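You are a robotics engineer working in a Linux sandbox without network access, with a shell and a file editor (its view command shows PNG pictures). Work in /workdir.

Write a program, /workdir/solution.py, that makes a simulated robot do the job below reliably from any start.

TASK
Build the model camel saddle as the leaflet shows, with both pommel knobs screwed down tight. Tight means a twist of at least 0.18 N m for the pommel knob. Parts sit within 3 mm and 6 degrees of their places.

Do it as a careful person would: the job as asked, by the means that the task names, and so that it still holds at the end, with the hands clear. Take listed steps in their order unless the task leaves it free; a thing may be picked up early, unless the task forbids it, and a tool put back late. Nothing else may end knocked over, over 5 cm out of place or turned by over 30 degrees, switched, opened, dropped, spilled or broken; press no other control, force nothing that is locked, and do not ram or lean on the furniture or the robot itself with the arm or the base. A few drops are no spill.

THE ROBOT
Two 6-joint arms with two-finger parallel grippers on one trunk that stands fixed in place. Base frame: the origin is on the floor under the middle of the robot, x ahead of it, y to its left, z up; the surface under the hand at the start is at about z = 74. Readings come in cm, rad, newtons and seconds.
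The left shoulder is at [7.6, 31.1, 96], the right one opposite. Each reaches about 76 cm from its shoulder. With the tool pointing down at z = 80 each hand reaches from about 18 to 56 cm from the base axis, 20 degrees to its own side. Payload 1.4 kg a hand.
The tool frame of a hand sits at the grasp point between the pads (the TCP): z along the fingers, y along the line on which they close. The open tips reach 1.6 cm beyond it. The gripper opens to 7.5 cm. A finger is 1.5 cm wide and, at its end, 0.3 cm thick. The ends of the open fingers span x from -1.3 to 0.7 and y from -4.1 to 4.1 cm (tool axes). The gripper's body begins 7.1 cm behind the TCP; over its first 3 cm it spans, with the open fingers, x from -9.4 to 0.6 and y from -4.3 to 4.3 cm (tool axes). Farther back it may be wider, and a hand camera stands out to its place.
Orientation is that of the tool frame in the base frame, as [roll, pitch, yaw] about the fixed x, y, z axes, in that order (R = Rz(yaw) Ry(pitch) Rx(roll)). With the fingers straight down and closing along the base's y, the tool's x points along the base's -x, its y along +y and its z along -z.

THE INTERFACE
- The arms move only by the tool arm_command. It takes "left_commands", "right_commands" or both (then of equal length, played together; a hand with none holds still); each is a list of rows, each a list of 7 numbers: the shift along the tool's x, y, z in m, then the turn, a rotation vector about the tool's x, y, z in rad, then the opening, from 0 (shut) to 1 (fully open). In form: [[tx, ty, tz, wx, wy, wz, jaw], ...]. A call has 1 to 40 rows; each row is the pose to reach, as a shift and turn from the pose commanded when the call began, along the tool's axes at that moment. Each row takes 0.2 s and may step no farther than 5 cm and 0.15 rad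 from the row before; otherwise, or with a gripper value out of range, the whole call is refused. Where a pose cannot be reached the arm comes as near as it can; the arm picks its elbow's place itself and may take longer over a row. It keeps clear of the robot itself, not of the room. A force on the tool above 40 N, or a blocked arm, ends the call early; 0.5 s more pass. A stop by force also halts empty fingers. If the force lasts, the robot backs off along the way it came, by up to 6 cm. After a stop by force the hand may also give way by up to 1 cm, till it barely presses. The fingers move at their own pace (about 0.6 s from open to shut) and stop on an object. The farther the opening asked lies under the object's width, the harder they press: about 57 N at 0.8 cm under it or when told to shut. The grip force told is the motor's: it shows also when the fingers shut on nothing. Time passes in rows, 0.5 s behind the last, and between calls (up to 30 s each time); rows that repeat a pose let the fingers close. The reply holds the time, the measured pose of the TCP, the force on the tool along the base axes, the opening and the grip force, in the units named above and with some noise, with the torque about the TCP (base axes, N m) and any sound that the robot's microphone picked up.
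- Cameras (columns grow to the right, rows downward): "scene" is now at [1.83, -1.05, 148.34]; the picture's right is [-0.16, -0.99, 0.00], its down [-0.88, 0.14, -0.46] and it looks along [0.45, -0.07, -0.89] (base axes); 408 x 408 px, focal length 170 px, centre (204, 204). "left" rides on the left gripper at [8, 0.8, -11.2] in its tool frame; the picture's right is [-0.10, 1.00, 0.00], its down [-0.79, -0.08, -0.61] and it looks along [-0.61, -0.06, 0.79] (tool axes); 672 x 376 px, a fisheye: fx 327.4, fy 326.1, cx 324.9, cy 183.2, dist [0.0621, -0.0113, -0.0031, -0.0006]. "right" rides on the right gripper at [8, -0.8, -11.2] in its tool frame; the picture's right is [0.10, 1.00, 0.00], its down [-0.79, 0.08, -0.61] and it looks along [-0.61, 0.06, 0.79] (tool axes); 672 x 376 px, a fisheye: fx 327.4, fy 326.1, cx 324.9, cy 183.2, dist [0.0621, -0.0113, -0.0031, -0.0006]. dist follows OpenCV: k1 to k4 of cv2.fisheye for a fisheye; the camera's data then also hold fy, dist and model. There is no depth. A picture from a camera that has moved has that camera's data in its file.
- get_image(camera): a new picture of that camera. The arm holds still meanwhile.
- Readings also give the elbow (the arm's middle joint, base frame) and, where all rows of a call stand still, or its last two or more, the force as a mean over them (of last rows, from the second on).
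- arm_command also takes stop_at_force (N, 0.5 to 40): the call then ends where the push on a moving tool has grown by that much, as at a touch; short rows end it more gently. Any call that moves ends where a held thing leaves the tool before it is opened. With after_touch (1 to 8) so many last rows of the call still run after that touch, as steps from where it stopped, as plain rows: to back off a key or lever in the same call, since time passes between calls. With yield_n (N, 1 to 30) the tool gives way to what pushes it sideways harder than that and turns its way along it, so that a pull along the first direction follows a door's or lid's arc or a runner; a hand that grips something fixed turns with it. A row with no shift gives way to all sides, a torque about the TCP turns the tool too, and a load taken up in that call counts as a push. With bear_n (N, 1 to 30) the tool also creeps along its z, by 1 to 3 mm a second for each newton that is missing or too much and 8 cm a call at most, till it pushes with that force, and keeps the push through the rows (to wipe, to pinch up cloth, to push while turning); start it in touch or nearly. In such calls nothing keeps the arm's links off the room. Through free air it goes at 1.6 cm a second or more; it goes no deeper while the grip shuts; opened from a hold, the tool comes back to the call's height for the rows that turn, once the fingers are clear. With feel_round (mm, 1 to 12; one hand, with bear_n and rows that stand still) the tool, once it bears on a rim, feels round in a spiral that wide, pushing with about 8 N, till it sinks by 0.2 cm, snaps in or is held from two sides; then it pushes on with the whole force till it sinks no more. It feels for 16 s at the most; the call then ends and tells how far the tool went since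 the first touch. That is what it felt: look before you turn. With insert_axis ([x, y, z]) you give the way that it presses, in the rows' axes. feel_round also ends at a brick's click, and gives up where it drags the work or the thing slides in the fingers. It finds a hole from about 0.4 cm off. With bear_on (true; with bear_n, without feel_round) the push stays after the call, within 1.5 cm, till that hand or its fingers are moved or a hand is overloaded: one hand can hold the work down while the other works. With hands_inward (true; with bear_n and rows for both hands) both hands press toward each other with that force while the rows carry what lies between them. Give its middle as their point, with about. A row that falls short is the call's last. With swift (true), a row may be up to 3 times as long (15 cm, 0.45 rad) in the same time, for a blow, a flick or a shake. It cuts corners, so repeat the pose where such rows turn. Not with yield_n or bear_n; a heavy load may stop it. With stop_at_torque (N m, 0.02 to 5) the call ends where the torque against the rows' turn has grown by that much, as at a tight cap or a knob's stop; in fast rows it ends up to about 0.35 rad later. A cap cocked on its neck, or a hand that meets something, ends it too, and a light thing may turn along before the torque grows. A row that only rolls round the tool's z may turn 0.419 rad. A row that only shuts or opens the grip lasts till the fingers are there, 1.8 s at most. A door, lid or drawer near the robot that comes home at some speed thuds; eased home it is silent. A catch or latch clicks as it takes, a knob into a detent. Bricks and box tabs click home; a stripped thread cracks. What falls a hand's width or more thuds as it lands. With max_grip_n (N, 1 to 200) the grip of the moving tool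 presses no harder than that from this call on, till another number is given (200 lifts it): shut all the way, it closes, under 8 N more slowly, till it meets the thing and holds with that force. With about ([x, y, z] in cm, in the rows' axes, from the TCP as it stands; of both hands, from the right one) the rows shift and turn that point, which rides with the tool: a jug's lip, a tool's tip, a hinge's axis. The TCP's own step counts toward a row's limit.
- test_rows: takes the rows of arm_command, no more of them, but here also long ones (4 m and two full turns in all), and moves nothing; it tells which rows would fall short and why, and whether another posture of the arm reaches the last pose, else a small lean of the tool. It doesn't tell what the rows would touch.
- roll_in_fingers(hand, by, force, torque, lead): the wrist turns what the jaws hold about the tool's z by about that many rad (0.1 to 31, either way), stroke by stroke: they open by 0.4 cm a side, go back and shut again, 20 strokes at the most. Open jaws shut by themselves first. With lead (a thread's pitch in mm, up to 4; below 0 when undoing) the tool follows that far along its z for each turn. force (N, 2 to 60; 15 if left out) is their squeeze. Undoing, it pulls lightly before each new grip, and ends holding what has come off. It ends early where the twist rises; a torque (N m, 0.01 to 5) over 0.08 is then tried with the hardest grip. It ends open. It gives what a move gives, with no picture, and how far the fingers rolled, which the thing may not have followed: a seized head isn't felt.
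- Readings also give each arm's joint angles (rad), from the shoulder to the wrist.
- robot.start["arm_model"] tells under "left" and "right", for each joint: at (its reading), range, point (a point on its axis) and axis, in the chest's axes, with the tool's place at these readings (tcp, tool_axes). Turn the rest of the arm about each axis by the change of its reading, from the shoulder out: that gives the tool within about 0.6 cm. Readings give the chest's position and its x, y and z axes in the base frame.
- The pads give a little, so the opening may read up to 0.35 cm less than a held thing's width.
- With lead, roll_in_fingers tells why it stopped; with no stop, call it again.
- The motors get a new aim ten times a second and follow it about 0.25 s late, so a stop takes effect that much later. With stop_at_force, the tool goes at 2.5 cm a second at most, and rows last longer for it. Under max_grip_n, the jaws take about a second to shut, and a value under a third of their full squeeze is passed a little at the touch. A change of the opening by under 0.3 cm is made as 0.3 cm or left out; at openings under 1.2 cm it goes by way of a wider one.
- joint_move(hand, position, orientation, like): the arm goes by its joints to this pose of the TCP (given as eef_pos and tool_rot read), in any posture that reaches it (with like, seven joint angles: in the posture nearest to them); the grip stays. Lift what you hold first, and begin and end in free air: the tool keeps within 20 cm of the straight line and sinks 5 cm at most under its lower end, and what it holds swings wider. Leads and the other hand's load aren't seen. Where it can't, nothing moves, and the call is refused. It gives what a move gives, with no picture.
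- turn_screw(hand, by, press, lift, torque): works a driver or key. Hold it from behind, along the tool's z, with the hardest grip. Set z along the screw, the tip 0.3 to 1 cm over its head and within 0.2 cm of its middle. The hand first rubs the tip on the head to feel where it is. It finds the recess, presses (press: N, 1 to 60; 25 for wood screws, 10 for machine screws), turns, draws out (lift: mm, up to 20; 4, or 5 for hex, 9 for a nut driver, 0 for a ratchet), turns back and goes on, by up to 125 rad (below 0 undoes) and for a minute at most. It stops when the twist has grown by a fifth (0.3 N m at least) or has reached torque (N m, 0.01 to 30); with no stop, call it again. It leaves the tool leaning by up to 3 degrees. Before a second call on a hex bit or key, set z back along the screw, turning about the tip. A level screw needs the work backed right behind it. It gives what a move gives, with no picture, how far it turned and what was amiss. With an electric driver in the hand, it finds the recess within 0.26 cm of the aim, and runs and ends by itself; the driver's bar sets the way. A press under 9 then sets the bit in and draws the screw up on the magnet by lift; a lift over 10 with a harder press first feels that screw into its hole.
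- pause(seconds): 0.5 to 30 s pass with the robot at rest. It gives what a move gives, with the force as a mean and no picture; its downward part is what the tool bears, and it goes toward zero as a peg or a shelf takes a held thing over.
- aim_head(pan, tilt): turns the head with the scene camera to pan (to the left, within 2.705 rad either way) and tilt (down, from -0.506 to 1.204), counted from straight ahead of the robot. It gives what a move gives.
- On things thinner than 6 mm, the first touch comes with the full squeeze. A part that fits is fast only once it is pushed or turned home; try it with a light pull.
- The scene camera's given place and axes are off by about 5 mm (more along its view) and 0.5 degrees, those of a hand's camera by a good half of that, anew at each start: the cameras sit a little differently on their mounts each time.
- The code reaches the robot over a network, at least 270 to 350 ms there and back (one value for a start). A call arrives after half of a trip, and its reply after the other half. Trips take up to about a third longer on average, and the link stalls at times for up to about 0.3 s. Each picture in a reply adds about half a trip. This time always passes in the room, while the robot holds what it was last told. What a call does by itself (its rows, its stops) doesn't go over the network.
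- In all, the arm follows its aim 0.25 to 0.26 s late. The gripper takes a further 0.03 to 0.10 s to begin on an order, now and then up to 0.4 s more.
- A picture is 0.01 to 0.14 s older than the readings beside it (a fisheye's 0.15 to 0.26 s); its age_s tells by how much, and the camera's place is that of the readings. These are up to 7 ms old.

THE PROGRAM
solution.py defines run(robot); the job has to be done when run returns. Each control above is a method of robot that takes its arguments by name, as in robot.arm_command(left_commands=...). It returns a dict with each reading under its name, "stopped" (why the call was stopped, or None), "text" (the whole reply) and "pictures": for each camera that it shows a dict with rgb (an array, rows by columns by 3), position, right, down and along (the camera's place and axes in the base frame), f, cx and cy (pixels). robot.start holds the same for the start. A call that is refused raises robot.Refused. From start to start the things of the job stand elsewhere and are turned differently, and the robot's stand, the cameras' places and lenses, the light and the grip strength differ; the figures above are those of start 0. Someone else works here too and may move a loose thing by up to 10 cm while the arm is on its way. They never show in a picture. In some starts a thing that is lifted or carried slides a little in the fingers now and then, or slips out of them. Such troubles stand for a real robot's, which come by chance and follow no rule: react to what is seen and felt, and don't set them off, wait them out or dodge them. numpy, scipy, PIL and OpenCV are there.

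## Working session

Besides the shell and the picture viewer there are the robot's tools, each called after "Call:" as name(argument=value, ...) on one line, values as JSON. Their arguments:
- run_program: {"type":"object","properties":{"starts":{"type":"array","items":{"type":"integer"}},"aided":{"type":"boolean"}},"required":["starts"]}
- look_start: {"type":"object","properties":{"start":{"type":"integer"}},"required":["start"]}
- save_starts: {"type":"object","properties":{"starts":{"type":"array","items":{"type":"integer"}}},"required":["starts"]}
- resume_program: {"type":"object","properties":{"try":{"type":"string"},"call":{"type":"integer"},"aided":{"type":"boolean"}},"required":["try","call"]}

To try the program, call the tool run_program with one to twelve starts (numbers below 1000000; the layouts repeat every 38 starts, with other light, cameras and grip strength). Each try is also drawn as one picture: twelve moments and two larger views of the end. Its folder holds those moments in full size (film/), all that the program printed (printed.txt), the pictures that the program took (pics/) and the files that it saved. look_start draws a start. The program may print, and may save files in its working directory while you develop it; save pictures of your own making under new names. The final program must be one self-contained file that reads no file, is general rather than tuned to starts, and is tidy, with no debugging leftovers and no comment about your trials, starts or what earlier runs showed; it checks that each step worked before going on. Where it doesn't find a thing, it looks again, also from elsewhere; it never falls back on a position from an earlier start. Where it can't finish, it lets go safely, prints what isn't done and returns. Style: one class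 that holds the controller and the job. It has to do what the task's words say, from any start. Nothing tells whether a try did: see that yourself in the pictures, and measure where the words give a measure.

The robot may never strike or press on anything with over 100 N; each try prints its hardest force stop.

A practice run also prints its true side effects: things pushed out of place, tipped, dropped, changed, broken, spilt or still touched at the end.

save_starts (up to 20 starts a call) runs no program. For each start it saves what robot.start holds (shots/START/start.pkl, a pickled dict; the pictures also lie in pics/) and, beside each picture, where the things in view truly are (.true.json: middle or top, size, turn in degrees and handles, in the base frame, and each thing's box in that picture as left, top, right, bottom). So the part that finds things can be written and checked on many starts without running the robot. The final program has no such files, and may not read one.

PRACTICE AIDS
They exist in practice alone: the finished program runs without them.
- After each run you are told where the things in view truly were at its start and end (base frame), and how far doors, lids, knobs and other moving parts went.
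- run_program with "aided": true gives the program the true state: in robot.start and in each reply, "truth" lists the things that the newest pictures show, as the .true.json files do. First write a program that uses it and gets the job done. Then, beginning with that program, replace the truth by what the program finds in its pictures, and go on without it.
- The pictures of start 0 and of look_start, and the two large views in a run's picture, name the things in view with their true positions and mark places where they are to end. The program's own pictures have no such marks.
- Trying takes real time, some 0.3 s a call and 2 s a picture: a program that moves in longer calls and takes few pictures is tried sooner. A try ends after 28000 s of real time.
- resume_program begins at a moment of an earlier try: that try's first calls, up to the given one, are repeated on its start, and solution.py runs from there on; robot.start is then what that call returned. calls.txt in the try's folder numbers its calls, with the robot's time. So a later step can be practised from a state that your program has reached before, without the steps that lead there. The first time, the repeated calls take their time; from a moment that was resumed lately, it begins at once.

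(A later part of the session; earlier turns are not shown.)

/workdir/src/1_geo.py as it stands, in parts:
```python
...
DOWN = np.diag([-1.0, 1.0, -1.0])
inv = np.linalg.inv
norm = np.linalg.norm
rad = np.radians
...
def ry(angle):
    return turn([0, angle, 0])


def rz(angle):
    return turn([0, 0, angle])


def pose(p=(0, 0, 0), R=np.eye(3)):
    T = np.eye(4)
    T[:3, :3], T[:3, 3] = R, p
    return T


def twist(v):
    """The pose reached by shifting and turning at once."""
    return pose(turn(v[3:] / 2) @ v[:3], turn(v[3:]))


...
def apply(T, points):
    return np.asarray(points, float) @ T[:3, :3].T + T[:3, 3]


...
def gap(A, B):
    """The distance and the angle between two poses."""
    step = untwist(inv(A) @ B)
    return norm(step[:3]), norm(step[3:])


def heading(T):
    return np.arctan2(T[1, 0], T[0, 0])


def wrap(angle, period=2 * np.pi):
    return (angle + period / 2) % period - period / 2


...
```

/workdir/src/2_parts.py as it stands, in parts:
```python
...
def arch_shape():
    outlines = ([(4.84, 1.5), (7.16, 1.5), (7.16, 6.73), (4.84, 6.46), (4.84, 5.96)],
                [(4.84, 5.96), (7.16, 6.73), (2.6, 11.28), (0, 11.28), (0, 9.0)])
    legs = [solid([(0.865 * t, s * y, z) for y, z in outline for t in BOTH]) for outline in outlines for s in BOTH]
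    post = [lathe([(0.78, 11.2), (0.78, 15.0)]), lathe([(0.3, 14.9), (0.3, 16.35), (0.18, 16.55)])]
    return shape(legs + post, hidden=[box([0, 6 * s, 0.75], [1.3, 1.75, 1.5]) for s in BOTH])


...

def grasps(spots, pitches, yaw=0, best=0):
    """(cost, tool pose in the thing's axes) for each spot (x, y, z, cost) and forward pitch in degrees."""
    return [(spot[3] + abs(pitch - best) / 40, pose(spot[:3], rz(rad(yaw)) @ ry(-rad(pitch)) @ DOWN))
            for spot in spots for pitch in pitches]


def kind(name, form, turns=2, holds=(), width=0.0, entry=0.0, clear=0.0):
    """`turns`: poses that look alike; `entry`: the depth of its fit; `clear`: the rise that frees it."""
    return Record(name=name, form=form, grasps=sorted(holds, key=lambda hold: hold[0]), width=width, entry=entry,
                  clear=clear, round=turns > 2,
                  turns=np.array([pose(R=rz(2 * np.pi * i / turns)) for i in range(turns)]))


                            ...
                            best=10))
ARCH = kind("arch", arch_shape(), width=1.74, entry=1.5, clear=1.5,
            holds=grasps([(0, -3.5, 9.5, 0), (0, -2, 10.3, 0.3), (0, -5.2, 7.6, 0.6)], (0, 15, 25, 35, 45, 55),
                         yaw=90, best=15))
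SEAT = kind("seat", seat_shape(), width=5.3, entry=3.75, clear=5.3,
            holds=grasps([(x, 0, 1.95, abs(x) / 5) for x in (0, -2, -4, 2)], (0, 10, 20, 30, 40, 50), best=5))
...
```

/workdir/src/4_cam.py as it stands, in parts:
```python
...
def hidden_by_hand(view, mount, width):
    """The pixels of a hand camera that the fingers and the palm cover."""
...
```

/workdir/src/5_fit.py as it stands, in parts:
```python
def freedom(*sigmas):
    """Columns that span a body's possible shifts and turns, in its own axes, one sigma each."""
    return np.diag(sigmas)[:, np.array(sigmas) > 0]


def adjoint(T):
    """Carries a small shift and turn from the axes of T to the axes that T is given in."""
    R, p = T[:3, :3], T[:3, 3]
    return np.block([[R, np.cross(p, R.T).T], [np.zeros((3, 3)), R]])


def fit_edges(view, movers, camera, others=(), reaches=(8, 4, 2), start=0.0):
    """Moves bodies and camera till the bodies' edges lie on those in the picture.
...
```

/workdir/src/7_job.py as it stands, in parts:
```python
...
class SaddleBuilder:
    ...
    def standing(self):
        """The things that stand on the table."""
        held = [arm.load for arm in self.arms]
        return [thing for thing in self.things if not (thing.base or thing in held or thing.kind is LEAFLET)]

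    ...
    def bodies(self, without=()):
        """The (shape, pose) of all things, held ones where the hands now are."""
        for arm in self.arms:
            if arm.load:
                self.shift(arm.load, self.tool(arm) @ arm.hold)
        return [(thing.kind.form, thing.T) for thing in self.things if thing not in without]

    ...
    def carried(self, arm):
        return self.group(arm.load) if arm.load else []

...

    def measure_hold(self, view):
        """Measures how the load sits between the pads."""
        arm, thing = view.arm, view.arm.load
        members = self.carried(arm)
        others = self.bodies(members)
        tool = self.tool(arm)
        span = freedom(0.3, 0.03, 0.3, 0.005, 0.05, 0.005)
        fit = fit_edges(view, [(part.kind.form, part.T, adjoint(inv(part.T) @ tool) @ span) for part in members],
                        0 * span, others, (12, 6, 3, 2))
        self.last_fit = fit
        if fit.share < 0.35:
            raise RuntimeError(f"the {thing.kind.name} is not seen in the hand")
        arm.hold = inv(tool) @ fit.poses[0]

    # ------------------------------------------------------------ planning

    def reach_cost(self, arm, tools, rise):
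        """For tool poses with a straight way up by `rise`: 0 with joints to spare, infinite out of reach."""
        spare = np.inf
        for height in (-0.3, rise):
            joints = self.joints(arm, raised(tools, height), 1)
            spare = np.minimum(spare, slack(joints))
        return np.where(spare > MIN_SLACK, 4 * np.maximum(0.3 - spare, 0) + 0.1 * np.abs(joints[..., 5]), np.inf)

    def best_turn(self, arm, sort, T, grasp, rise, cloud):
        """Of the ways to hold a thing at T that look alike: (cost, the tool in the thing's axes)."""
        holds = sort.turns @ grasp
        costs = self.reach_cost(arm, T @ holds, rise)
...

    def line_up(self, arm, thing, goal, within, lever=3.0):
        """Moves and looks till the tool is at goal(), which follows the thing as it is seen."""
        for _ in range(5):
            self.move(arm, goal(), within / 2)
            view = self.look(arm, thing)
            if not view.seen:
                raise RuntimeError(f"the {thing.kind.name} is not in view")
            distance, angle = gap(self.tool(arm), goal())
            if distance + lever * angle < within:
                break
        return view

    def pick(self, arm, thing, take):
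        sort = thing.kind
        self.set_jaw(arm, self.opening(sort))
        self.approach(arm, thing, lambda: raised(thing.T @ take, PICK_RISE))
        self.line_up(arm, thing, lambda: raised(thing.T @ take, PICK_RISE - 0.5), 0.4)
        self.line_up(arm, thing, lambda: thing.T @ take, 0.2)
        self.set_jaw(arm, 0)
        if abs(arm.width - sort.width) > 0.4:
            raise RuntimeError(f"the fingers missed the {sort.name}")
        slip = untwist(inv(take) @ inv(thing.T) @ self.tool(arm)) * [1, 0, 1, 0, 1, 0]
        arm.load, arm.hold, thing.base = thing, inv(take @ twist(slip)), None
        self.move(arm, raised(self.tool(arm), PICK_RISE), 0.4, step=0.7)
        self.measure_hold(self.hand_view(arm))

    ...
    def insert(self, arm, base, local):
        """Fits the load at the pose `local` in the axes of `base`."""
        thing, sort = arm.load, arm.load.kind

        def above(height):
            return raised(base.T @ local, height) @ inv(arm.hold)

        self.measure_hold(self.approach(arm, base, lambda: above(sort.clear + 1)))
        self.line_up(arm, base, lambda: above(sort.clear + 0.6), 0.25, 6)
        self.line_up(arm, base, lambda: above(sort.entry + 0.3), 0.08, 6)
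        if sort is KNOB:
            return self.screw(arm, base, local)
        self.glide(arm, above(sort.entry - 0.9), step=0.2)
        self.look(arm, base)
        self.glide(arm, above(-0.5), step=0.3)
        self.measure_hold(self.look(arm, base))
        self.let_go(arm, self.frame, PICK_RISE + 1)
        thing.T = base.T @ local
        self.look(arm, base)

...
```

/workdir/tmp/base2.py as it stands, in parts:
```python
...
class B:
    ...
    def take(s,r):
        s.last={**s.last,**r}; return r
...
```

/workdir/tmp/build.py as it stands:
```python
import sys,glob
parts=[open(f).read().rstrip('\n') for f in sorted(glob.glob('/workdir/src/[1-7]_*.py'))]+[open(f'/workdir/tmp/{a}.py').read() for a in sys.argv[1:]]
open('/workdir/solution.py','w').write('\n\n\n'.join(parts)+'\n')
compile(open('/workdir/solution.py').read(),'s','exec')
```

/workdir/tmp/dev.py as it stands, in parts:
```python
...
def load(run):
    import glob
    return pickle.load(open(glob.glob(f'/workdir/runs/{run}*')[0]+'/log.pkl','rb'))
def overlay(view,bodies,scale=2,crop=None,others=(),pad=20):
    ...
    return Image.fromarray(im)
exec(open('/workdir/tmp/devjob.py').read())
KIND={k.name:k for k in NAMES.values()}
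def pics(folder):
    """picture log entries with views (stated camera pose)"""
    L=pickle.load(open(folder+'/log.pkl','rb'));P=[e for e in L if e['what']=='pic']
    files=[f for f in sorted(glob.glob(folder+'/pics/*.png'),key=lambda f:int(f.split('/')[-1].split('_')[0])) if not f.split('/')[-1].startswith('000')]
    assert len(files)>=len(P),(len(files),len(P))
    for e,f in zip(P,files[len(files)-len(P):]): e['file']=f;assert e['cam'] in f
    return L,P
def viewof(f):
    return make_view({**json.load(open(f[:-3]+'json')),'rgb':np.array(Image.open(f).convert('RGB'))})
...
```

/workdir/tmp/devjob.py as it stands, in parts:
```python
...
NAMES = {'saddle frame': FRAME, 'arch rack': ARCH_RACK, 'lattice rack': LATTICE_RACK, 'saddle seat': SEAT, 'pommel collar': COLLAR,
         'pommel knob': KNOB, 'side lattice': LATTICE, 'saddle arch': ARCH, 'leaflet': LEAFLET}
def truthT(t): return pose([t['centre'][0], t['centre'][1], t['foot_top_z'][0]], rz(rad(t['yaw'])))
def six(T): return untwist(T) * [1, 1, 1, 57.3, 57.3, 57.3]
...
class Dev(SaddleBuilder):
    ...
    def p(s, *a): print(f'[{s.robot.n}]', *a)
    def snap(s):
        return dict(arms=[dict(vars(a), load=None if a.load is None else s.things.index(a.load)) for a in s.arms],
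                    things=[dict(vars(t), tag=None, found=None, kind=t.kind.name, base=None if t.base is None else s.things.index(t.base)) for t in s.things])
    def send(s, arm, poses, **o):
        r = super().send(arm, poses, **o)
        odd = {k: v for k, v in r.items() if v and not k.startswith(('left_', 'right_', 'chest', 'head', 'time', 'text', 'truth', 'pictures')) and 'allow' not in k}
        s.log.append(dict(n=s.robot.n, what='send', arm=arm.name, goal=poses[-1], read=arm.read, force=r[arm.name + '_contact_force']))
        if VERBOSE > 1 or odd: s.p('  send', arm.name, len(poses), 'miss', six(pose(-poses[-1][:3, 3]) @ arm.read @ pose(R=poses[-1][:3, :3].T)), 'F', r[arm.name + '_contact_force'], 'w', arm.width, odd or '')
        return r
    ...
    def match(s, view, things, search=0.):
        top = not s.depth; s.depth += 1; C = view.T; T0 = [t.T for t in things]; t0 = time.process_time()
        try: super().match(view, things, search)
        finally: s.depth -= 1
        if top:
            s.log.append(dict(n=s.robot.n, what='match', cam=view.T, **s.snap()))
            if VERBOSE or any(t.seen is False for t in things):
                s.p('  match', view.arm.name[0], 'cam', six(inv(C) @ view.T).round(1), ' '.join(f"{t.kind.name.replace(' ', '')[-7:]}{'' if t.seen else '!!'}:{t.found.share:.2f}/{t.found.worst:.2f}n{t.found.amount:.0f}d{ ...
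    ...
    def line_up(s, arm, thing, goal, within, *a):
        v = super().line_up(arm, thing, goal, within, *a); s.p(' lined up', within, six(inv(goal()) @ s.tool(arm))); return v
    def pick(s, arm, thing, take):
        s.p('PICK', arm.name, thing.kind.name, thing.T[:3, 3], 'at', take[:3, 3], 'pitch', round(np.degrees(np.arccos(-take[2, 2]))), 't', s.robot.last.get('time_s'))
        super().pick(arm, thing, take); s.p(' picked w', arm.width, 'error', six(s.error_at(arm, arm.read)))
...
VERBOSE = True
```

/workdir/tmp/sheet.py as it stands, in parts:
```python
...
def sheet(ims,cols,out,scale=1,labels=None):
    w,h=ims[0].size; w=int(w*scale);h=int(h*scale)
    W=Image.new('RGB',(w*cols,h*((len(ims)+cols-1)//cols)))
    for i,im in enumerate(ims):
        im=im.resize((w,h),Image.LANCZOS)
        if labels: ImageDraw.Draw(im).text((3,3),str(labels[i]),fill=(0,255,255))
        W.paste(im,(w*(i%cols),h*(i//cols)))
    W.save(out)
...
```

View /workdir/runs/009_start0/film.png

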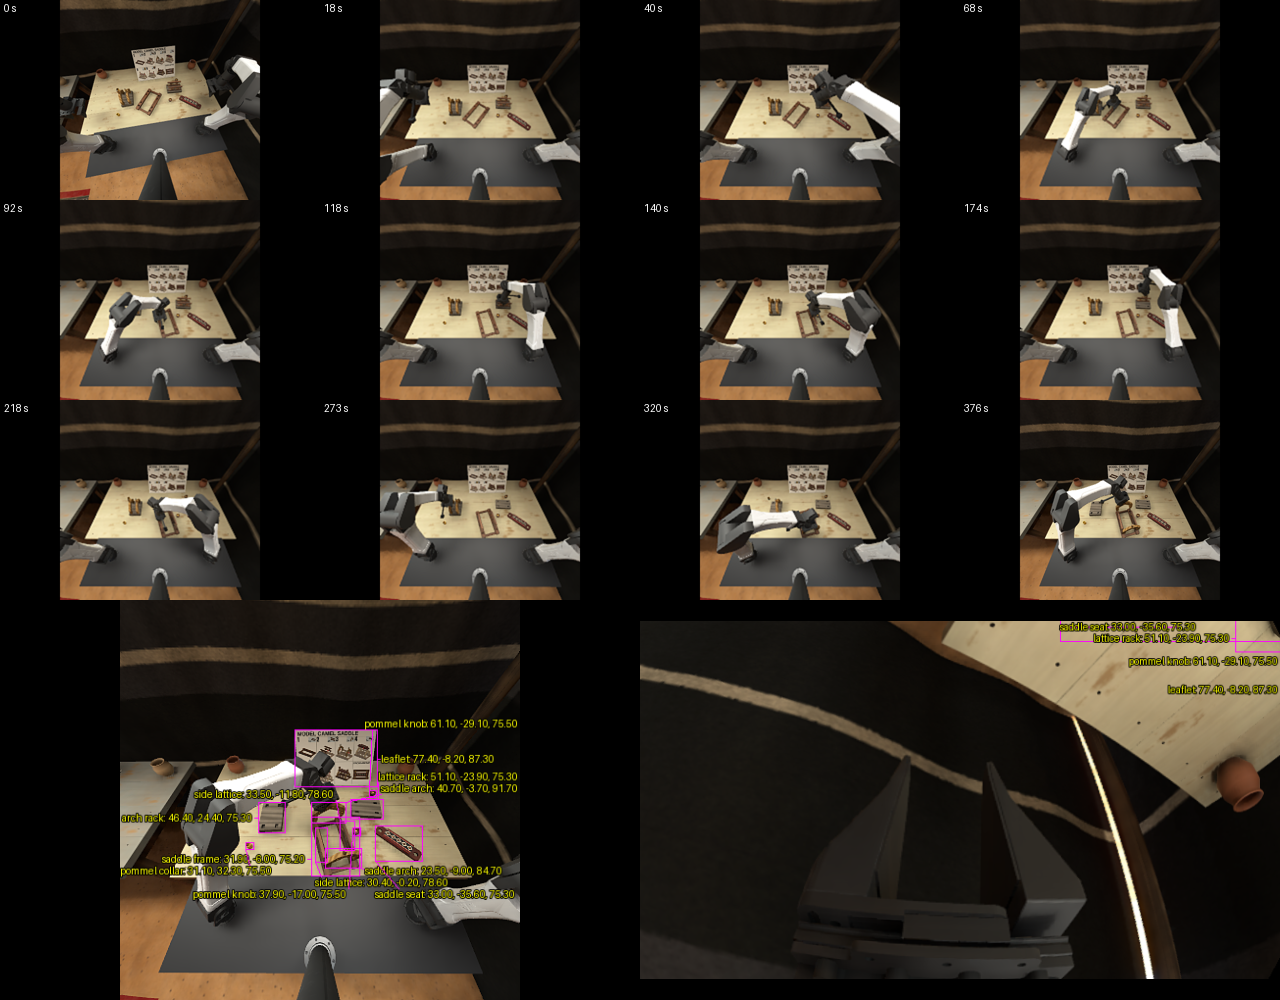

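```bash
cd /workdir && sed -E 's/ (seat|knob|collar|icerack|rchrack):[^ ]+//g' runs/009_start0/printed.txt | cut -c1-170 | head -130
```

```text
[9] mount [-0.    0.05  0.27 -0.09  0.04 -0.17]
[11]   match l cam [ 0.3 -0.2 -0.6 -3.3 -1.1  1.5] frame:0.90/0.90n142d0.1 collar!!:0.27/0.03n26d0.0 0.2s
[13]   match l cam [-0.6  0.2  0.5  0.3 -0.1  0.5] frame:0.86/0.84n149d0.1 0.1s
[19] mount [ 0.17 -0.16 -0.03  0.07  0.17  0.06]
[21]   match r cam [-0.3 -0.2 -0.2 -1.9  1.  -0.5] frame:0.91/0.90n187d0.0 0.1s
[23]   match r cam [ 0.2  0.  -0.   0.  -0.1 -0.2] frame:0.89/0.87n279d0.0 0.2s
[24] PICK left frame [40.41  3.3  74.  ] at [-0. -6.  2.] pitch 0 t 46.1
[28]   match l cam [-0.  -0.3  0.4 -0.4  0.1  0. ] frame:0.80/0.78n334d0.0 0.1s
[30]   match l cam [-0.1  0.1  0.   0.1  0.1 -0. ] frame:0.73/0.70n359d0.1 0.1s
[35]   match l cam [ 0.  -0.  -0.  -0.   0.2  0. ] frame:0.73/0.70n352d0.1 0.1s
[35]  lined up 0.4 [ 0.02  0.13  0.11 -0.14 -0.19 -0.08]
[38]   match l cam [ 0.   0.1 -0.  -0.   0.1 -0. ] frame:0.71/0.65n295d0.1 0.1s
[38]  lined up 0.2 [ 0.03  0.13 -0.01 -0.15 -0.23 -0.09]
[42]   hold frame 0.71 0.64 n267 change [ 0.02 -0.01  0.02  0.11 -0.07  0.05]
[42]  picked w 3.2 error [-0.36 -0.43  0.15 -0.62 -2.89  1.74]
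[42] SET DOWN [32. -6. 74.] -165
[44]   match l cam [ 0.  -0.1  0.3  0.2  0.1 -0.2] 0.1s
[44]   hold frame 0.53 0.51 n266 change [-0.    0.   -0.    0.02  0.03 -0.01]
[50]   match l cam [-0.   0.  -0.   0.1 -0.1  0.1] frame:0.72/0.68n358d0.1 0.2s
[50] PICK right side lattice [ 48.28 -23.76  75.1 ] at [0.  0.  6.6] pitch 10 t None
[56]   match r cam [-0.1 -0.2 -0.1 -0.3 -0.1 -0.5] frame:0.87/0.82n246d0.0 0.1s
[58]   match r cam [-0.   0.  -0.1 -0.  -0.  -0.1] frame:0.79/0.69n225d0.0 0.1s
[60]   match r cam [-0. -0.  0. -0. -0. -0.] frame:0.79/0.70n226d0.0 0.1s
[60]  lined up 0.4 [-0.09  0.04 -0.05  0.12  0.1  -0.43]
[63]   match r cam [-0.  -0.   0.1 -0.   0.   0. ] frame:0.74/0.64n208d0.0 0.1s
[63]  lined up 0.2 [-0.04  0.03  0.13 -0.2   0.09  0.03]
[67]   hold side lattice 0.77 0.60 n57 change [ 0.05  0.04  0.03 -0.42 -1.5   0.12]
[67]  picked w 1.2 error [ 0.01 -0.19 -0.28  1.9  -1.36 -1.36]
[67] INSERT side lattice [0.  6.  0.9]
[69]   match r cam [ 0.  -0.2  0.  -0.1 -0.2  0.2] frame:0.87/0.85n211d0.0 0.1s
[69]   hold side lattice 0.78 0.52 n57 change [ 0.02  0.01 -0.04 -0.18 -0.63  0.02]
[71]   match r cam [-0.  0.  0.  0.  0. -0.] frame:0.87/0.83n232d0.0 0.2s
[71]   hold side lattice 0.81 0.61 n57 change [ 0.   -0.01  0.03 -0.05  0.59  0.05]
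[79]   match r cam [-0.  0. -0.  0.  0. -0.] frame:0.87/0.85n236d0.0 0.1s
[79]  lined up 0.25 [ 0.06 -0.04  0.05  0.02  0.11  0.14]
[87]   match r cam [ 0.  -0.  -0.   0.   0.1 -0.1] frame:0.85/0.83n267d0.0 0.1s
[95]   match r cam [-0.  0.  0. -0.  0.  0.] frame:0.86/0.82n237d0.0 0.1s
[95]  lined up 0.08 [-0.01 -0.04  0.03 -0.03  0.1   0.18]
[97]   match r cam [-0.  0. -0. -0. -0.  0.] frame:0.85/0.83n265d0.0 0.1s
[99]   match r cam [-0.   0.   0.  -0.  -0.1  0. ] frame:0.81/0.78n270d0.0 0.1s
[99]   hold side lattice 0.80 0.69 n54 change [ 0.1  -0.01 -0.24  0.02  1.27  0.02]
[103]   match r cam [ 0.  -0.1  0.   0.  -0.1 -0. ] frame:0.77/0.74n382d0.1 0.1s
[103]  truth frame [31.9, -6.0] -165.0  lattice[-0.04  6.02  0.9 ] y0 t0
[103] PICK right side lattice [ 54.24 -24.13  75.1 ] at [0.  0.  6.6] pitch 10 t None
[106]   match r cam [-0.1 -0.   0.2 -0.2  0.3  0.1] frame:0.70/0.58n401d0.1 0.1s
[108]   match r cam [-0.  -0.   0.1  0.   0.   0. ] frame:0.63/0.45n354d0.1 0.1s
[114]   match r cam [ 0.  -0.  -0.1 -0.  -0.1 -0. ] frame:0.64/0.45n336d0.1 0.1s
[114]  lined up 0.4 [ 0.16  0.01 -0.02 -0.01 -0.1  -0.3 ]
[120]   match r cam [ 0.  -0.1  0.   0.   0.   0. ] frame:0.65/0.40n322d0.0 0.1s
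[120]  lined up 0.2 [ 0.1   0.02  0.07 -0.01 -0.11 -0.11]
[125]   hold side lattice 0.52 0.47 n56 change [ 0.   -0.01 -0.12  0.09  0.05 -0.11]
[125]  picked w 1.22 error [ 0.   -0.15 -0.08  1.72 -1.27 -1.41]
[125] INSERT side lattice [-0.  -6.   0.9]
[127]   match r cam [ 0.2 -0.1  0.1 -0.1 -0.2 -0. ] frame:0.72/0.68n331d0.2 0.1s
[127]   hold side lattice 0.83 0.83 n61 change [ 0.04 -0.02 -0.22  0.01  0.3  -0.04]
[129]   match r cam [ 0.  -0.   0.  -0.1  0.  -0.1] frame:0.73/0.70n391d0.0 0.1s
[129]   hold side lattice 0.65 0.62 n62 change [ 0.01  0.    0.06  0.06  0.49 -0.01]
[132]   match r cam [-0.  0.  0.  0. -0.  0.] frame:0.71/0.67n417d0.0 0.1s
[132]  lined up 0.25 [ 0.02 -0.1   0.08 -0.01  0.02  0.27]
[140]   match r cam [-0.   0.  -0.   0.1  0.1  0.1] frame:0.72/0.69n421d0.0 0.1s
[148]   match r cam [ 0.   0.  -0.   0.   0.1 -0.1] frame:0.73/0.69n423d0.1 0.1s
[156]   match r cam [-0.  0.  0. -0.  0.  0.] frame:0.72/0.68n421d0.0 0.1s
[156]  lined up 0.08 [-0.04 -0.02  0.01 -0.22 -0.05  0.03]
[158]   match r cam [-0.1  0.1 -0.   0.1  0.   0.1] frame:0.70/0.64n457d0.0 0.1s
[160]   match r cam [-0.   0.1 -0.   0.1  0.   0. ] frame:0.69/0.61n462d0.0 0.1s
[160]   hold side lattice 0.68 0.64 n61 change [-0.11  0.07  0.3  -0.55 -0.79  0.25]
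[165]   match r cam [ 0.1 -0.  -0.1 -0.  -0.1 -0.1] frame:0.66/0.64n537d0.1 0.1s
[165]  truth frame [31.9, -6.0] -165.0  lattice[-0.04  6.02  0.9 ] y0 t0 lattice[-0.05 -5.99  0.9 ] y0 t0
[165] PICK left arch [46.52 27.62 75.1 ] at [ 0.  -3.5  9.5] pitch 25 t None
[170]   match l cam [ 0.2 -0.  -0.2 -0.1 -0.2 -0.1] frame:0.82/0.81n102d0.1 0.1s
[172]   match l cam [ 0.   0.  -0.   0.1 -0.  -0.1] 0.1s
[174]   match l cam [ 0.  -0.   0.  -0.1 -0.  -0. ] 0.1s
[174]  lined up 0.4 [ 0.06 -0.05  0.05  0.02  0.15 -0.07]
[182]   match l cam [ 0. -0.  0.  0. -0. -0.] 0.1s
[184]   match l cam [ 0. -0.  0. -0. -0. -0.] 0.1s
[184]  lined up 0.2 [ 0.02 -0.03 -0.07  0.11 -0.22  0.19]
[188]   hold arch 0.47 0.43 n54 change [-0.    0.02  0.05 -0.11  1.27 -0.05]
[188]  picked w 1.74 error [-0.25 -0.   -0.57  0.84 -2.98  1.87]
[188] INSERT arch [8.8 0.  0.9]
[191]   match l cam [ 0.  -0.1  0.4  0.2 -0.4  0.5] frame:0.70/0.68n555d0.3 0.1s
[191]   hold arch 0.49 0.47 n59 change [ 0.06  0.   -0.21 -0.26  0.39  0.19]
[193]   match l cam [ 0.1 -0.   0.   0.1 -0.1  0.2] frame:0.70/0.68n586d0.0 0.1s
[193]   hold arch 0.52 0.52 n56 change [ 0.03  0.01 -0.15 -0.21  0.23  0.25]
[198]   match l cam [ 0.   0.  -0.   0.1  0.   0. ] frame:0.71/0.69n568d0.0 0.1s
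[198]  lined up 0.25 [-0.07  0.04 -0.05 -0.06  0.11 -0.03]
[206]   match l cam [-0. -0.  0.  0.  0.  0.] frame:0.69/0.66n619d0.0 0.1s
[214]   match l cam [ 0. -0. -0.  0. -0. -0.] frame:0.69/0.67n595d0.0 0.1s
[214]  lined up 0.08 [ 0.01  0.02  0.04 -0.11 -0.26 -0.02]
[216]   match l cam [ 0.   0.  -0.  -0.1  0.   0. ] frame:0.69/0.66n589d0.0 0.1s
[218]   match l cam [-0.   0.1 -0.  -0.1  0.   0. ] frame:0.71/0.68n568d0.0 0.1s
[218]   hold arch 0.50 0.49 n55 change [-0.01  0.   -0.01 -0.01  3.66 -0.05]
[222]   match l cam [-0.  -0.1  0.1  0.2  0.   0. ] frame:0.67/0.55n556d0.0 0.1s
[222]  truth frame [31.9, -6.0] -165.0  arch[8.89 0.72 2.4 ] y0 t0 lattice[-0.04  6.02  0.9 ] y0 t0 lattice[-0.05 -5.99  0.9 ] y0 t0
[222] PICK left arch [46.64 21.19 75.1 ] at [ 0.  -3.5  9.5] pitch 25 t None
[226]   match l cam [ 0.1  0.  -0.1 -0.  -0.2 -0.2] frame:0.80/0.78n117d0.2 0.1s
[228]   match l cam [ 0.  0. -0. -0. -0.  0.] frame:0.79/0.74n86d0.0 0.1s
[230]   match l cam [-0. -0.  0. -0.  0.  0.] frame:0.77/0.73n88d0.0 0.1s
[230]  lined up 0.4 [-0.14 -0.06 -0.    0.25 -0.09  0.26]
[238]   match l cam [ 0. -0.  0. -0.  0. -0.] frame:0.75/0.73n70d0.0 0.1s
[241]   match l cam [ 0.   0.   0.  -0.   0.1 -0.1] frame:0.76/0.74n72d0.1 0.1s
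[241]  lined up 0.2 [-0.06  0.08 -0.01 -0.06 -0.12 -0.02]
[245]   hold arch 0.57 0.53 n54 change [ 0.01  0.01 -0.1   0.04  1.   -0.18]
[245]  picked w 1.74 error [-0.26 -0.2  -0.48  1.21 -2.82  1.85]
[245] INSERT arch [-8.8  0.   0.9]
[247]   match l cam [ 0.   0.1 -0.   0.2  0.   0.4] frame!!:0.56/0.37n552d0.0 0.8s
[247]   match l cam [ 0.  0.  0. -0. -0.  0.] frame!!:0.57/0.37n554d0.0 0.4s
[247] MOVED frame [ 0.13 -0.09 -0.    0.   -0.    0.16]
[248]   match l cam [-0.   0.1 -0.   0.1  0.   0. ] frame!!:0.56/0.37n555d0.0 0.7s
[248]   match l cam [ 0.  0.  0. -0. -0. -0.] frame!!:0.56/0.37n555d0.0 0.4s
Traceback (most recent call last):
  File "solution.py", line 1290, in look
    try: return _look(s, arm, thing, search)
                ~~~~~^^^^^^^^^^^^^^^^^^^^^^^
  File "solution.py", line 879, in look
    raise RuntimeError(f"the {root.kind.name} is not where it was")
RuntimeError: the frame is not where it was

During handling of the above exception, another exception occurred:

Traceback (most recent call last):
  File "solution.py", line 1266, in build
    try: super().build()
         ~~~~~~~~~~~~~^^
  File "solution.py", line 1184, in build
    self.fit_next(sort, slots)
    ~~~~~~~~~~~~~^^^^^^^^^^^^^
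  File "solution.py", line 1177, in fit_next
    self.insert(plan.arm, base, local)
    ~~~~~~~~~~~^^^^^^^^^^^^^^^^^^^^^^^
  File "solution.py", line 1245, in insert
```

```bash
cd /workdir && cat >> tmp/dev.py <<'EOF'
def state_at(L,n,what=None):
    return [e for e in L if e['n']==n and 'things' in e and (what is None or e['what']==what)][-1]
def shot(folder,n,scale=1.5,raw=False,gamma=.7,box=None):
    """overlay of the believed state after the picture of call n"""
    L,P=CACHE.setdefault(folder,None) or CACHE.__setitem__(folder,pics(folder)) or CACHE[folder]
    e=[p for p in P if p['n']<=n][-1];v=viewof(e['file']);s=state_at(L,e['n'])
    if e['cam']!='scene':
        A=s['arms'][e['cam']=='right'];v.T=s['cam'] if not isinstance(s['cam'],str) else v.T;v.blind=hidden_by_hand(v,A['mount'],A['width'])
    v.rgb=(255*(v.rgb/255.)**gamma).astype(np.uint8)
    im=overlay(v,[] if raw else [(KIND[t['kind']].form,t['T']) for t in s['things']],scale)
    return im.crop([int(b*scale) for b in box]) if box else im
CACHE={}
EOF
cat tmp/sheet.py; python3 - <<'EOF'
exec(open('tmp/dev.py').read())
d='runs/009_start0'
sheet([shot(d,n,1.4,raw=r,box=(100,0,600,376)) for n in (184,214,218) for r in (1,0)],2,'tmp/a.png',1)
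EOF
```

```text
import pickle,sys,numpy as np
from PIL import Image,ImageDraw
def sheet(ims,cols,out,scale=1,labels=None):
    w,h=ims[0].size; w=int(w*scale);h=int(h*scale)
    W=Image.new('RGB',(w*cols,h*((len(ims)+cols-1)//cols)))
    for i,im in enumerate(ims):
        im=im.resize((w,h),Image.LANCZOS)
        if labels: ImageDraw.Draw(im).text((3,3),str(labels[i]),fill=(0,255,255))
        W.paste(im,(w*(i%cols),h*(i//cols)))
    W.save(out)
if __name__=='__main__':
    L=pickle.load(open(sys.argv[1]+'/log.pkl','rb')); idx=eval(sys.argv[2])
    sheet([Image.fromarray(L[i]['pic']['rgb']).rotate(180 if L[i]['cam']!='scene' else 0) for i in idx],int(sys.argv[3]),sys.argv[5],float(sys.argv[4]),[f"{i} {L[i]['tag']}" for i in idx])
```

View /workdir/tmp/a.png

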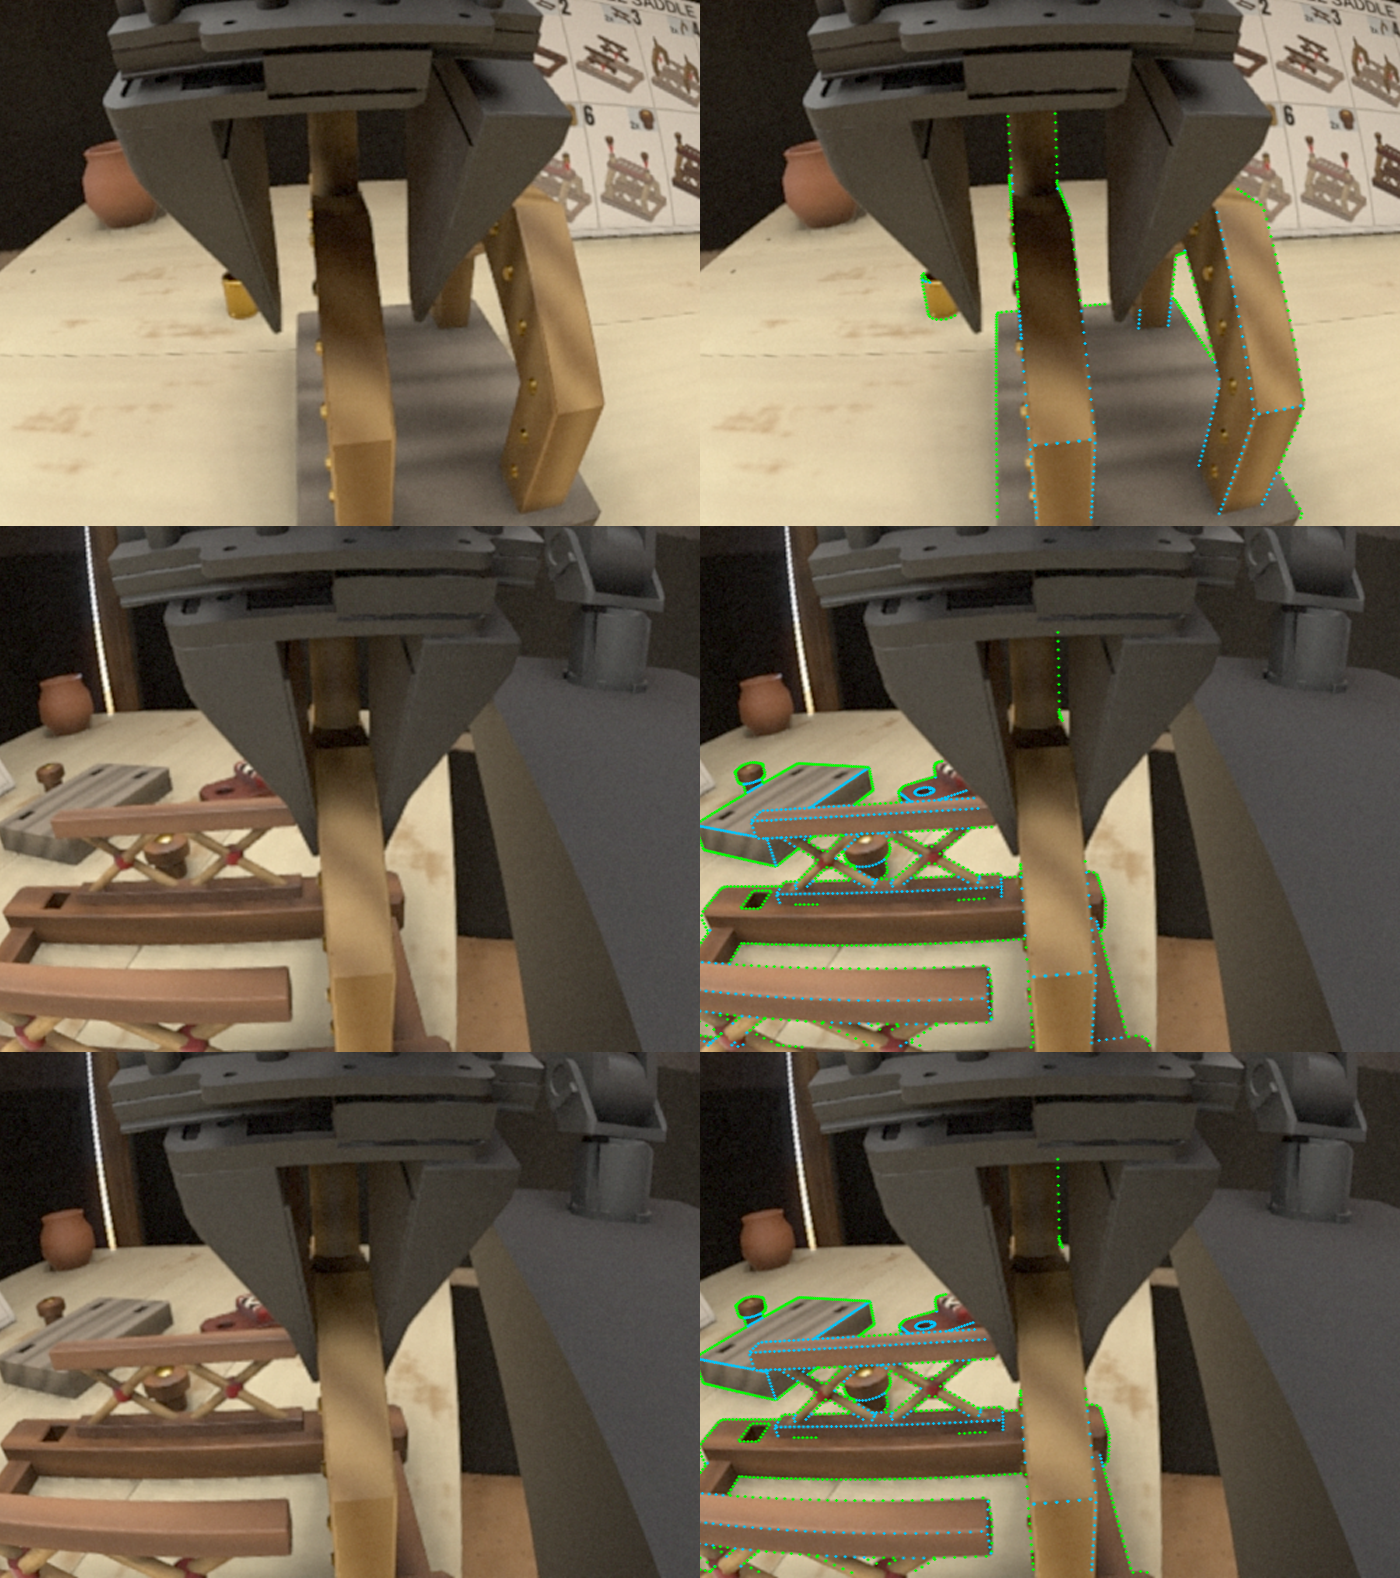

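```bash
cd /workdir && python3 - <<'EOF'
exec(open('tmp/dev.py').read())
d='runs/009_start0'
sheet([shot(d,n,1.4,raw=r,box=(100,0,600,376)) for n in (67,95,160) for r in (1,0)],2,'tmp/a.png',1)
EOF
```

```text
(no output)
```

View /workdir/tmp/a.png

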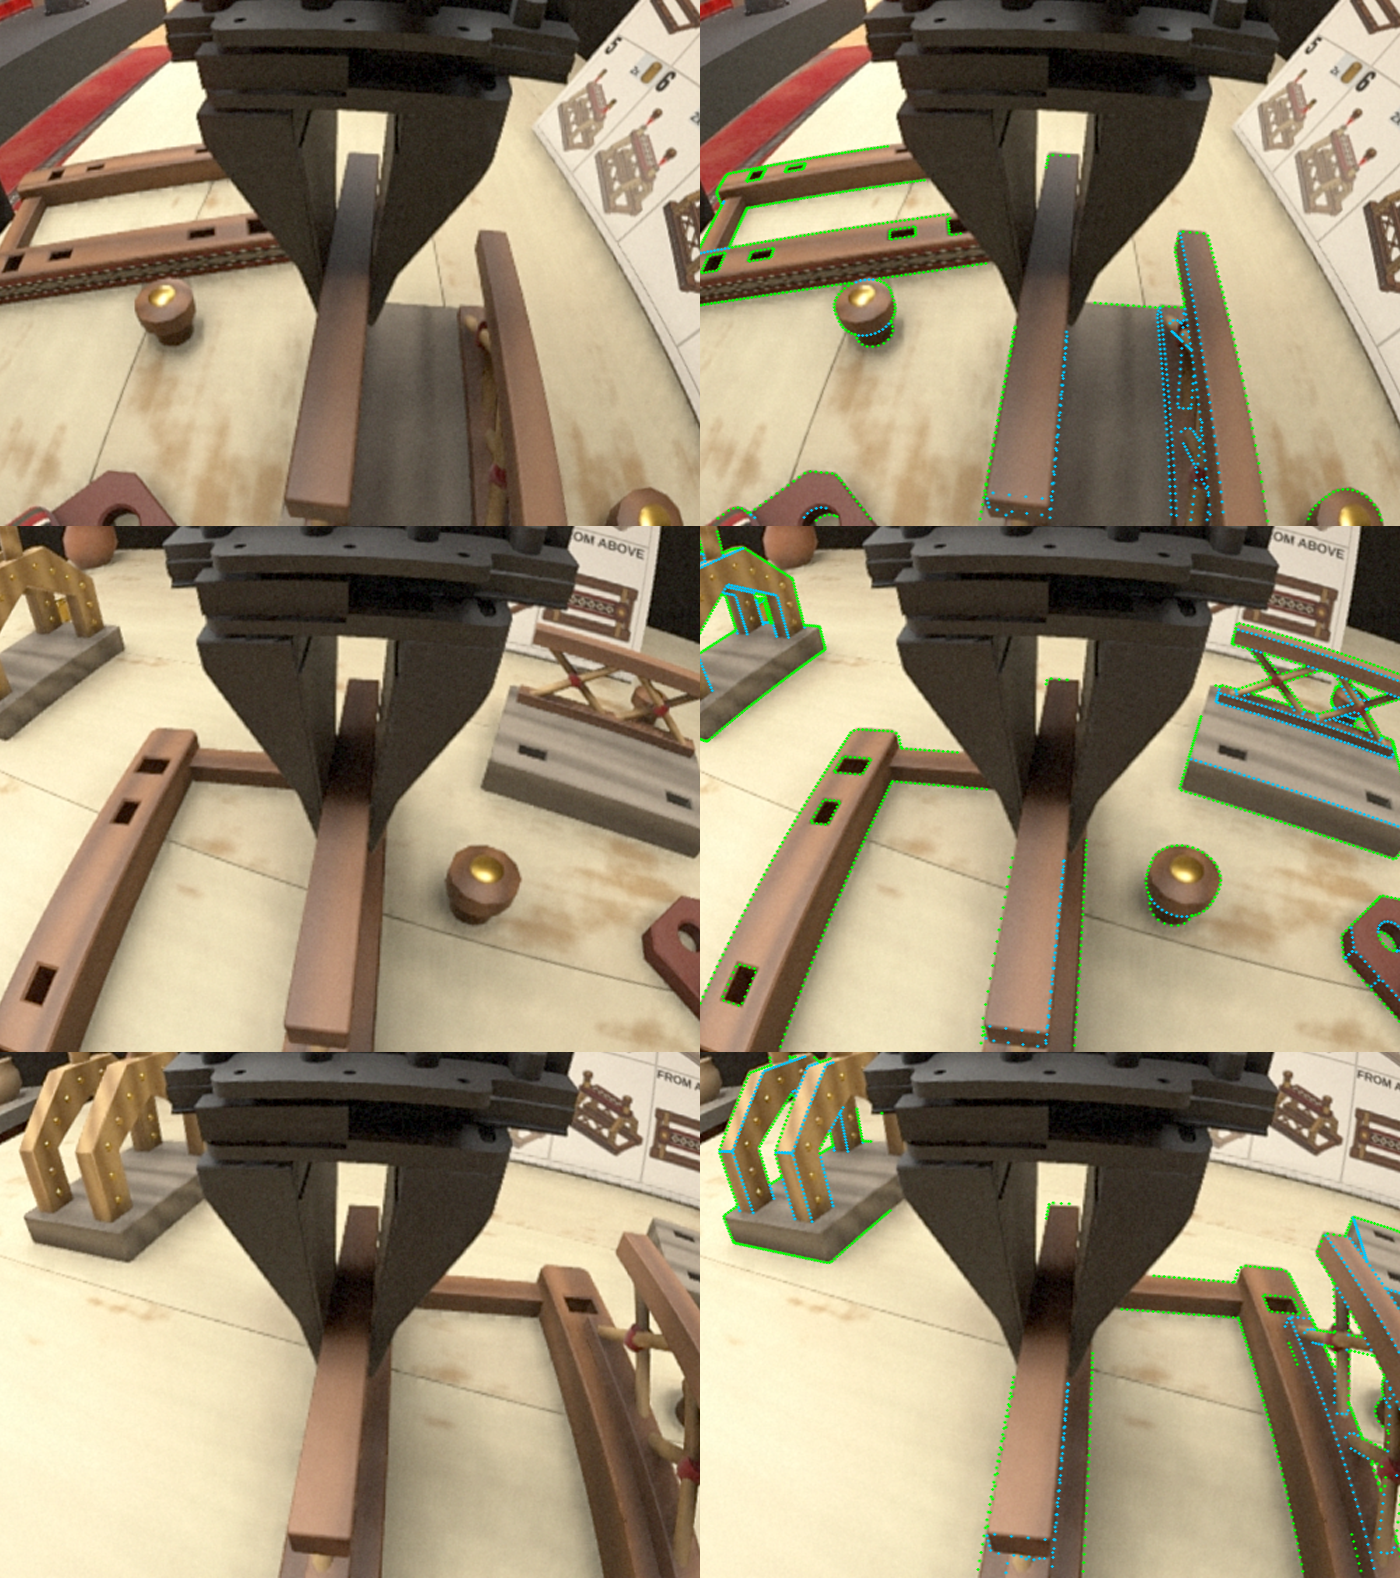

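```bash
cd /workdir && cat > tmp/ed.py <<'EOF'
class Ed:
    def __init__(s,f): s.f='/workdir/'+f; s.s=open(s.f).read()
    def sub(s,a,b):
        assert s.s.count(a)==1,(s.s.count(a),a); s.s=s.s.replace(a,b); s.w(); return s
    def cut(s,a,b,new):
        i=s.s.index(a); j=s.s.index(b,i+1) if b else len(s.s); s.s=s.s[:i]+new+s.s[j:]; s.w(); return s
    def w(s): open(s.f,'w').write(s.s)
EOF
python3 - <<'EOF'
exec(open('tmp/ed.py').read())
e=Ed('src/2_parts.py')
e.cut('def grasps(','def kind(','''def grasps(spots, pitches, yaws=(0,), best=0):
    """(cost, tool pose in the thing's axes) for each spot (x, y, z, cost), forward pitch and yaw in degrees."""
    return [(spot[3] + abs(pitch - best) / 40 + abs(yaw) / 80, pose(spot[:3], rz(rad(yaw)) @ ry(-rad(pitch)) @ DOWN))
            for spot in spots for pitch in pitches for yaw in yaws]


''')
e.cut('ARCH = kind(','SEAT = kind(','''ARCH = kind("arch", arch_shape(), width=1.56, entry=1.5, clear=1.5,
            holds=grasps([(0, 0, 13.4, 0)], (0, 15, 30, 45, 55), (0, -30, 30, -55, 55)))
''')
e=Ed('src/7_job.py')
e.cut('    def measure_hold','    # ------------------------------------------------------------ planning','''    def measure_hold(self, view):
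        """Measures how the load sits between the pads: near where it was taken, or else where it has slid to."""
        arm, thing = view.arm, view.arm.load
        members = self.carried(arm)
        others = self.bodies(members)
        tool = self.tool(arm)
        spin = 0.02 if thing.kind is ARCH else 0.004

        def fitted(span, reaches, start=0.0):
            movers = [(part.kind.form, tool @ arm.taken @ inv(thing.T) @ part.T) for part in members]
            return fit_edges(view, [(form, T, adjoint(inv(T) @ tool) @ span) for form, T in movers],
                             0 * span, others, reaches, start)

        fit = fitted(freedom(0.08, 0.04, 0.08, 0.004, 0.008, spin), (6, 3, 2))
        if fit.cost > 12 or fit.worst < 0.5:
            span = freedom(0.5, 0.04, 0.5, 0.004, 0.1, spin)
            starts = np.vstack([np.zeros(6), 1.2 * np.eye(6)[[0, 2, 4]], -1.2 * np.eye(6)[[0, 2, 4]]])
            slid = max((fitted(span, (14, 7, 3, 2), start) for start in starts),
                       key=lambda f: f.share + f.worst - f.cost / 200)
            if slid.share + slid.worst > fit.share + fit.worst + 0.1:
                fit, arm.taken = slid, inv(tool) @ slid.poses[0]
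        self.last_fit = fit
        if fit.share < 0.35:
            raise RuntimeError(f"the {thing.kind.name} is not seen in the hand")
        arm.hold = inv(tool) @ fit.poses[0]

''')
e.sub('''        arm.load, arm.hold, thing.base = thing, inv(take @ twist(slip)), None
''','''        arm.load, thing.base = thing, None
        arm.hold = arm.taken = inv(take @ twist(slip))
''')
e.sub('[1, 0, 1, 0, 1, 0]','[1, 0, 1, 0, 1, sort is ARCH]')
e.sub('''        self.line_up(arm, base, lambda: above(sort.clear + 0.6), 0.25, 6)
        self.line_up(arm, base, lambda: above(sort.entry + 0.3), 0.08, 6)''','''        self.measure_hold(self.line_up(arm, base, lambda: above(sort.clear + 0.6), 0.25, 6))
        self.line_up(arm, base, lambda: above(sort.entry + 0.3), 0.12, 6)''')
e=Ed('tmp/devjob.py')
e.cut('    def measure_hold','    def line_up','''    def held_error(s, a):
        """true place of the load less the believed one, in the load's axes, gauge taken from the nearest big thing"""
        s.bodies(); tr = s.robot.last.get('truth') or []; L = a.load
        c = [t for t in tr if NAMES.get(t['name']) is L.kind]
        ref = [(norm((o.T - L.T)[:2, 3]), o.T @ inv(min(truthT(t) @ o.kind.turns, key=lambda A: gap(A, o.T)[1]))) for o in s.standing() if not o.kind.round
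               for t in tr if NAMES.get(t['name']) is o.kind and norm((truthT(t) - o.T)[:3, 3]) < 2]
        if not c: return ''
        G = min(ref, key=lambda r: r[0])[1] if ref else np.eye(4)
        t = min(c, key=lambda t: norm((truthT(t) - L.T)[:3, 3])); C = L.kind.form.hull.middle
        return f"true-believed {apply(inv(L.T) @ G, t['centre']) - C} yaw {wrap(t['yaw'] - np.degrees(heading(inv(G) @ L.T)), 180) * (not L.kind.round):.1f} tilt {t['tilt']}/{np.degrees(np.arccos(min(L.T[2, 2], 1))):.1f}"
    def measure_hold(s, view):
        a = view.arm; H = a.hold; K = a.taken
        try: super().measure_hold(view)
        finally:
            f = s.last_fit
            if VERBOSE or K is not a.taken: s.p('  hold' if K is a.taken else '  SLID', a.load.kind.name, f'{f.share:.2f} {f.worst:.2f} n{f.amount:.0f} c{f.cost:.0f}', six(a.hold @ inv(K)), s.held_error(a))
            s.log.append(dict(n=s.robot.n, what='hold', cam=view.T, **s.snap()))
''')
e.sub("if VERBOSE or any(t.seen","if VERBOSE > 1 or any(t.seen").sub("if VERBOSE > 1 or odd","if VERBOSE > 2 or odd")
e.sub("v = super().line_up(arm, thing, goal, within, *a); s.p(' lined up', within, six(inv(goal()) @ s.tool(arm))); return v",
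"""v = super().line_up(arm, thing, goal, within, *a)
        if within < .15: s.p(' lined up', six(inv(goal()) @ s.tool(arm)), s.held_error(arm) if arm.load else '')
        return v""")
e.sub("round(np.degrees(np.arccos(-take[2, 2]))), 't', s.robot.last.get('time_s'))","round(np.degrees(np.arccos(-take[2, 2]))), 'yaw', round(np.degrees(heading(take @ pose(R=DOWN)))))")
EOF
python3 tmp/build.py devjob aided
```

```text
(no output)
```

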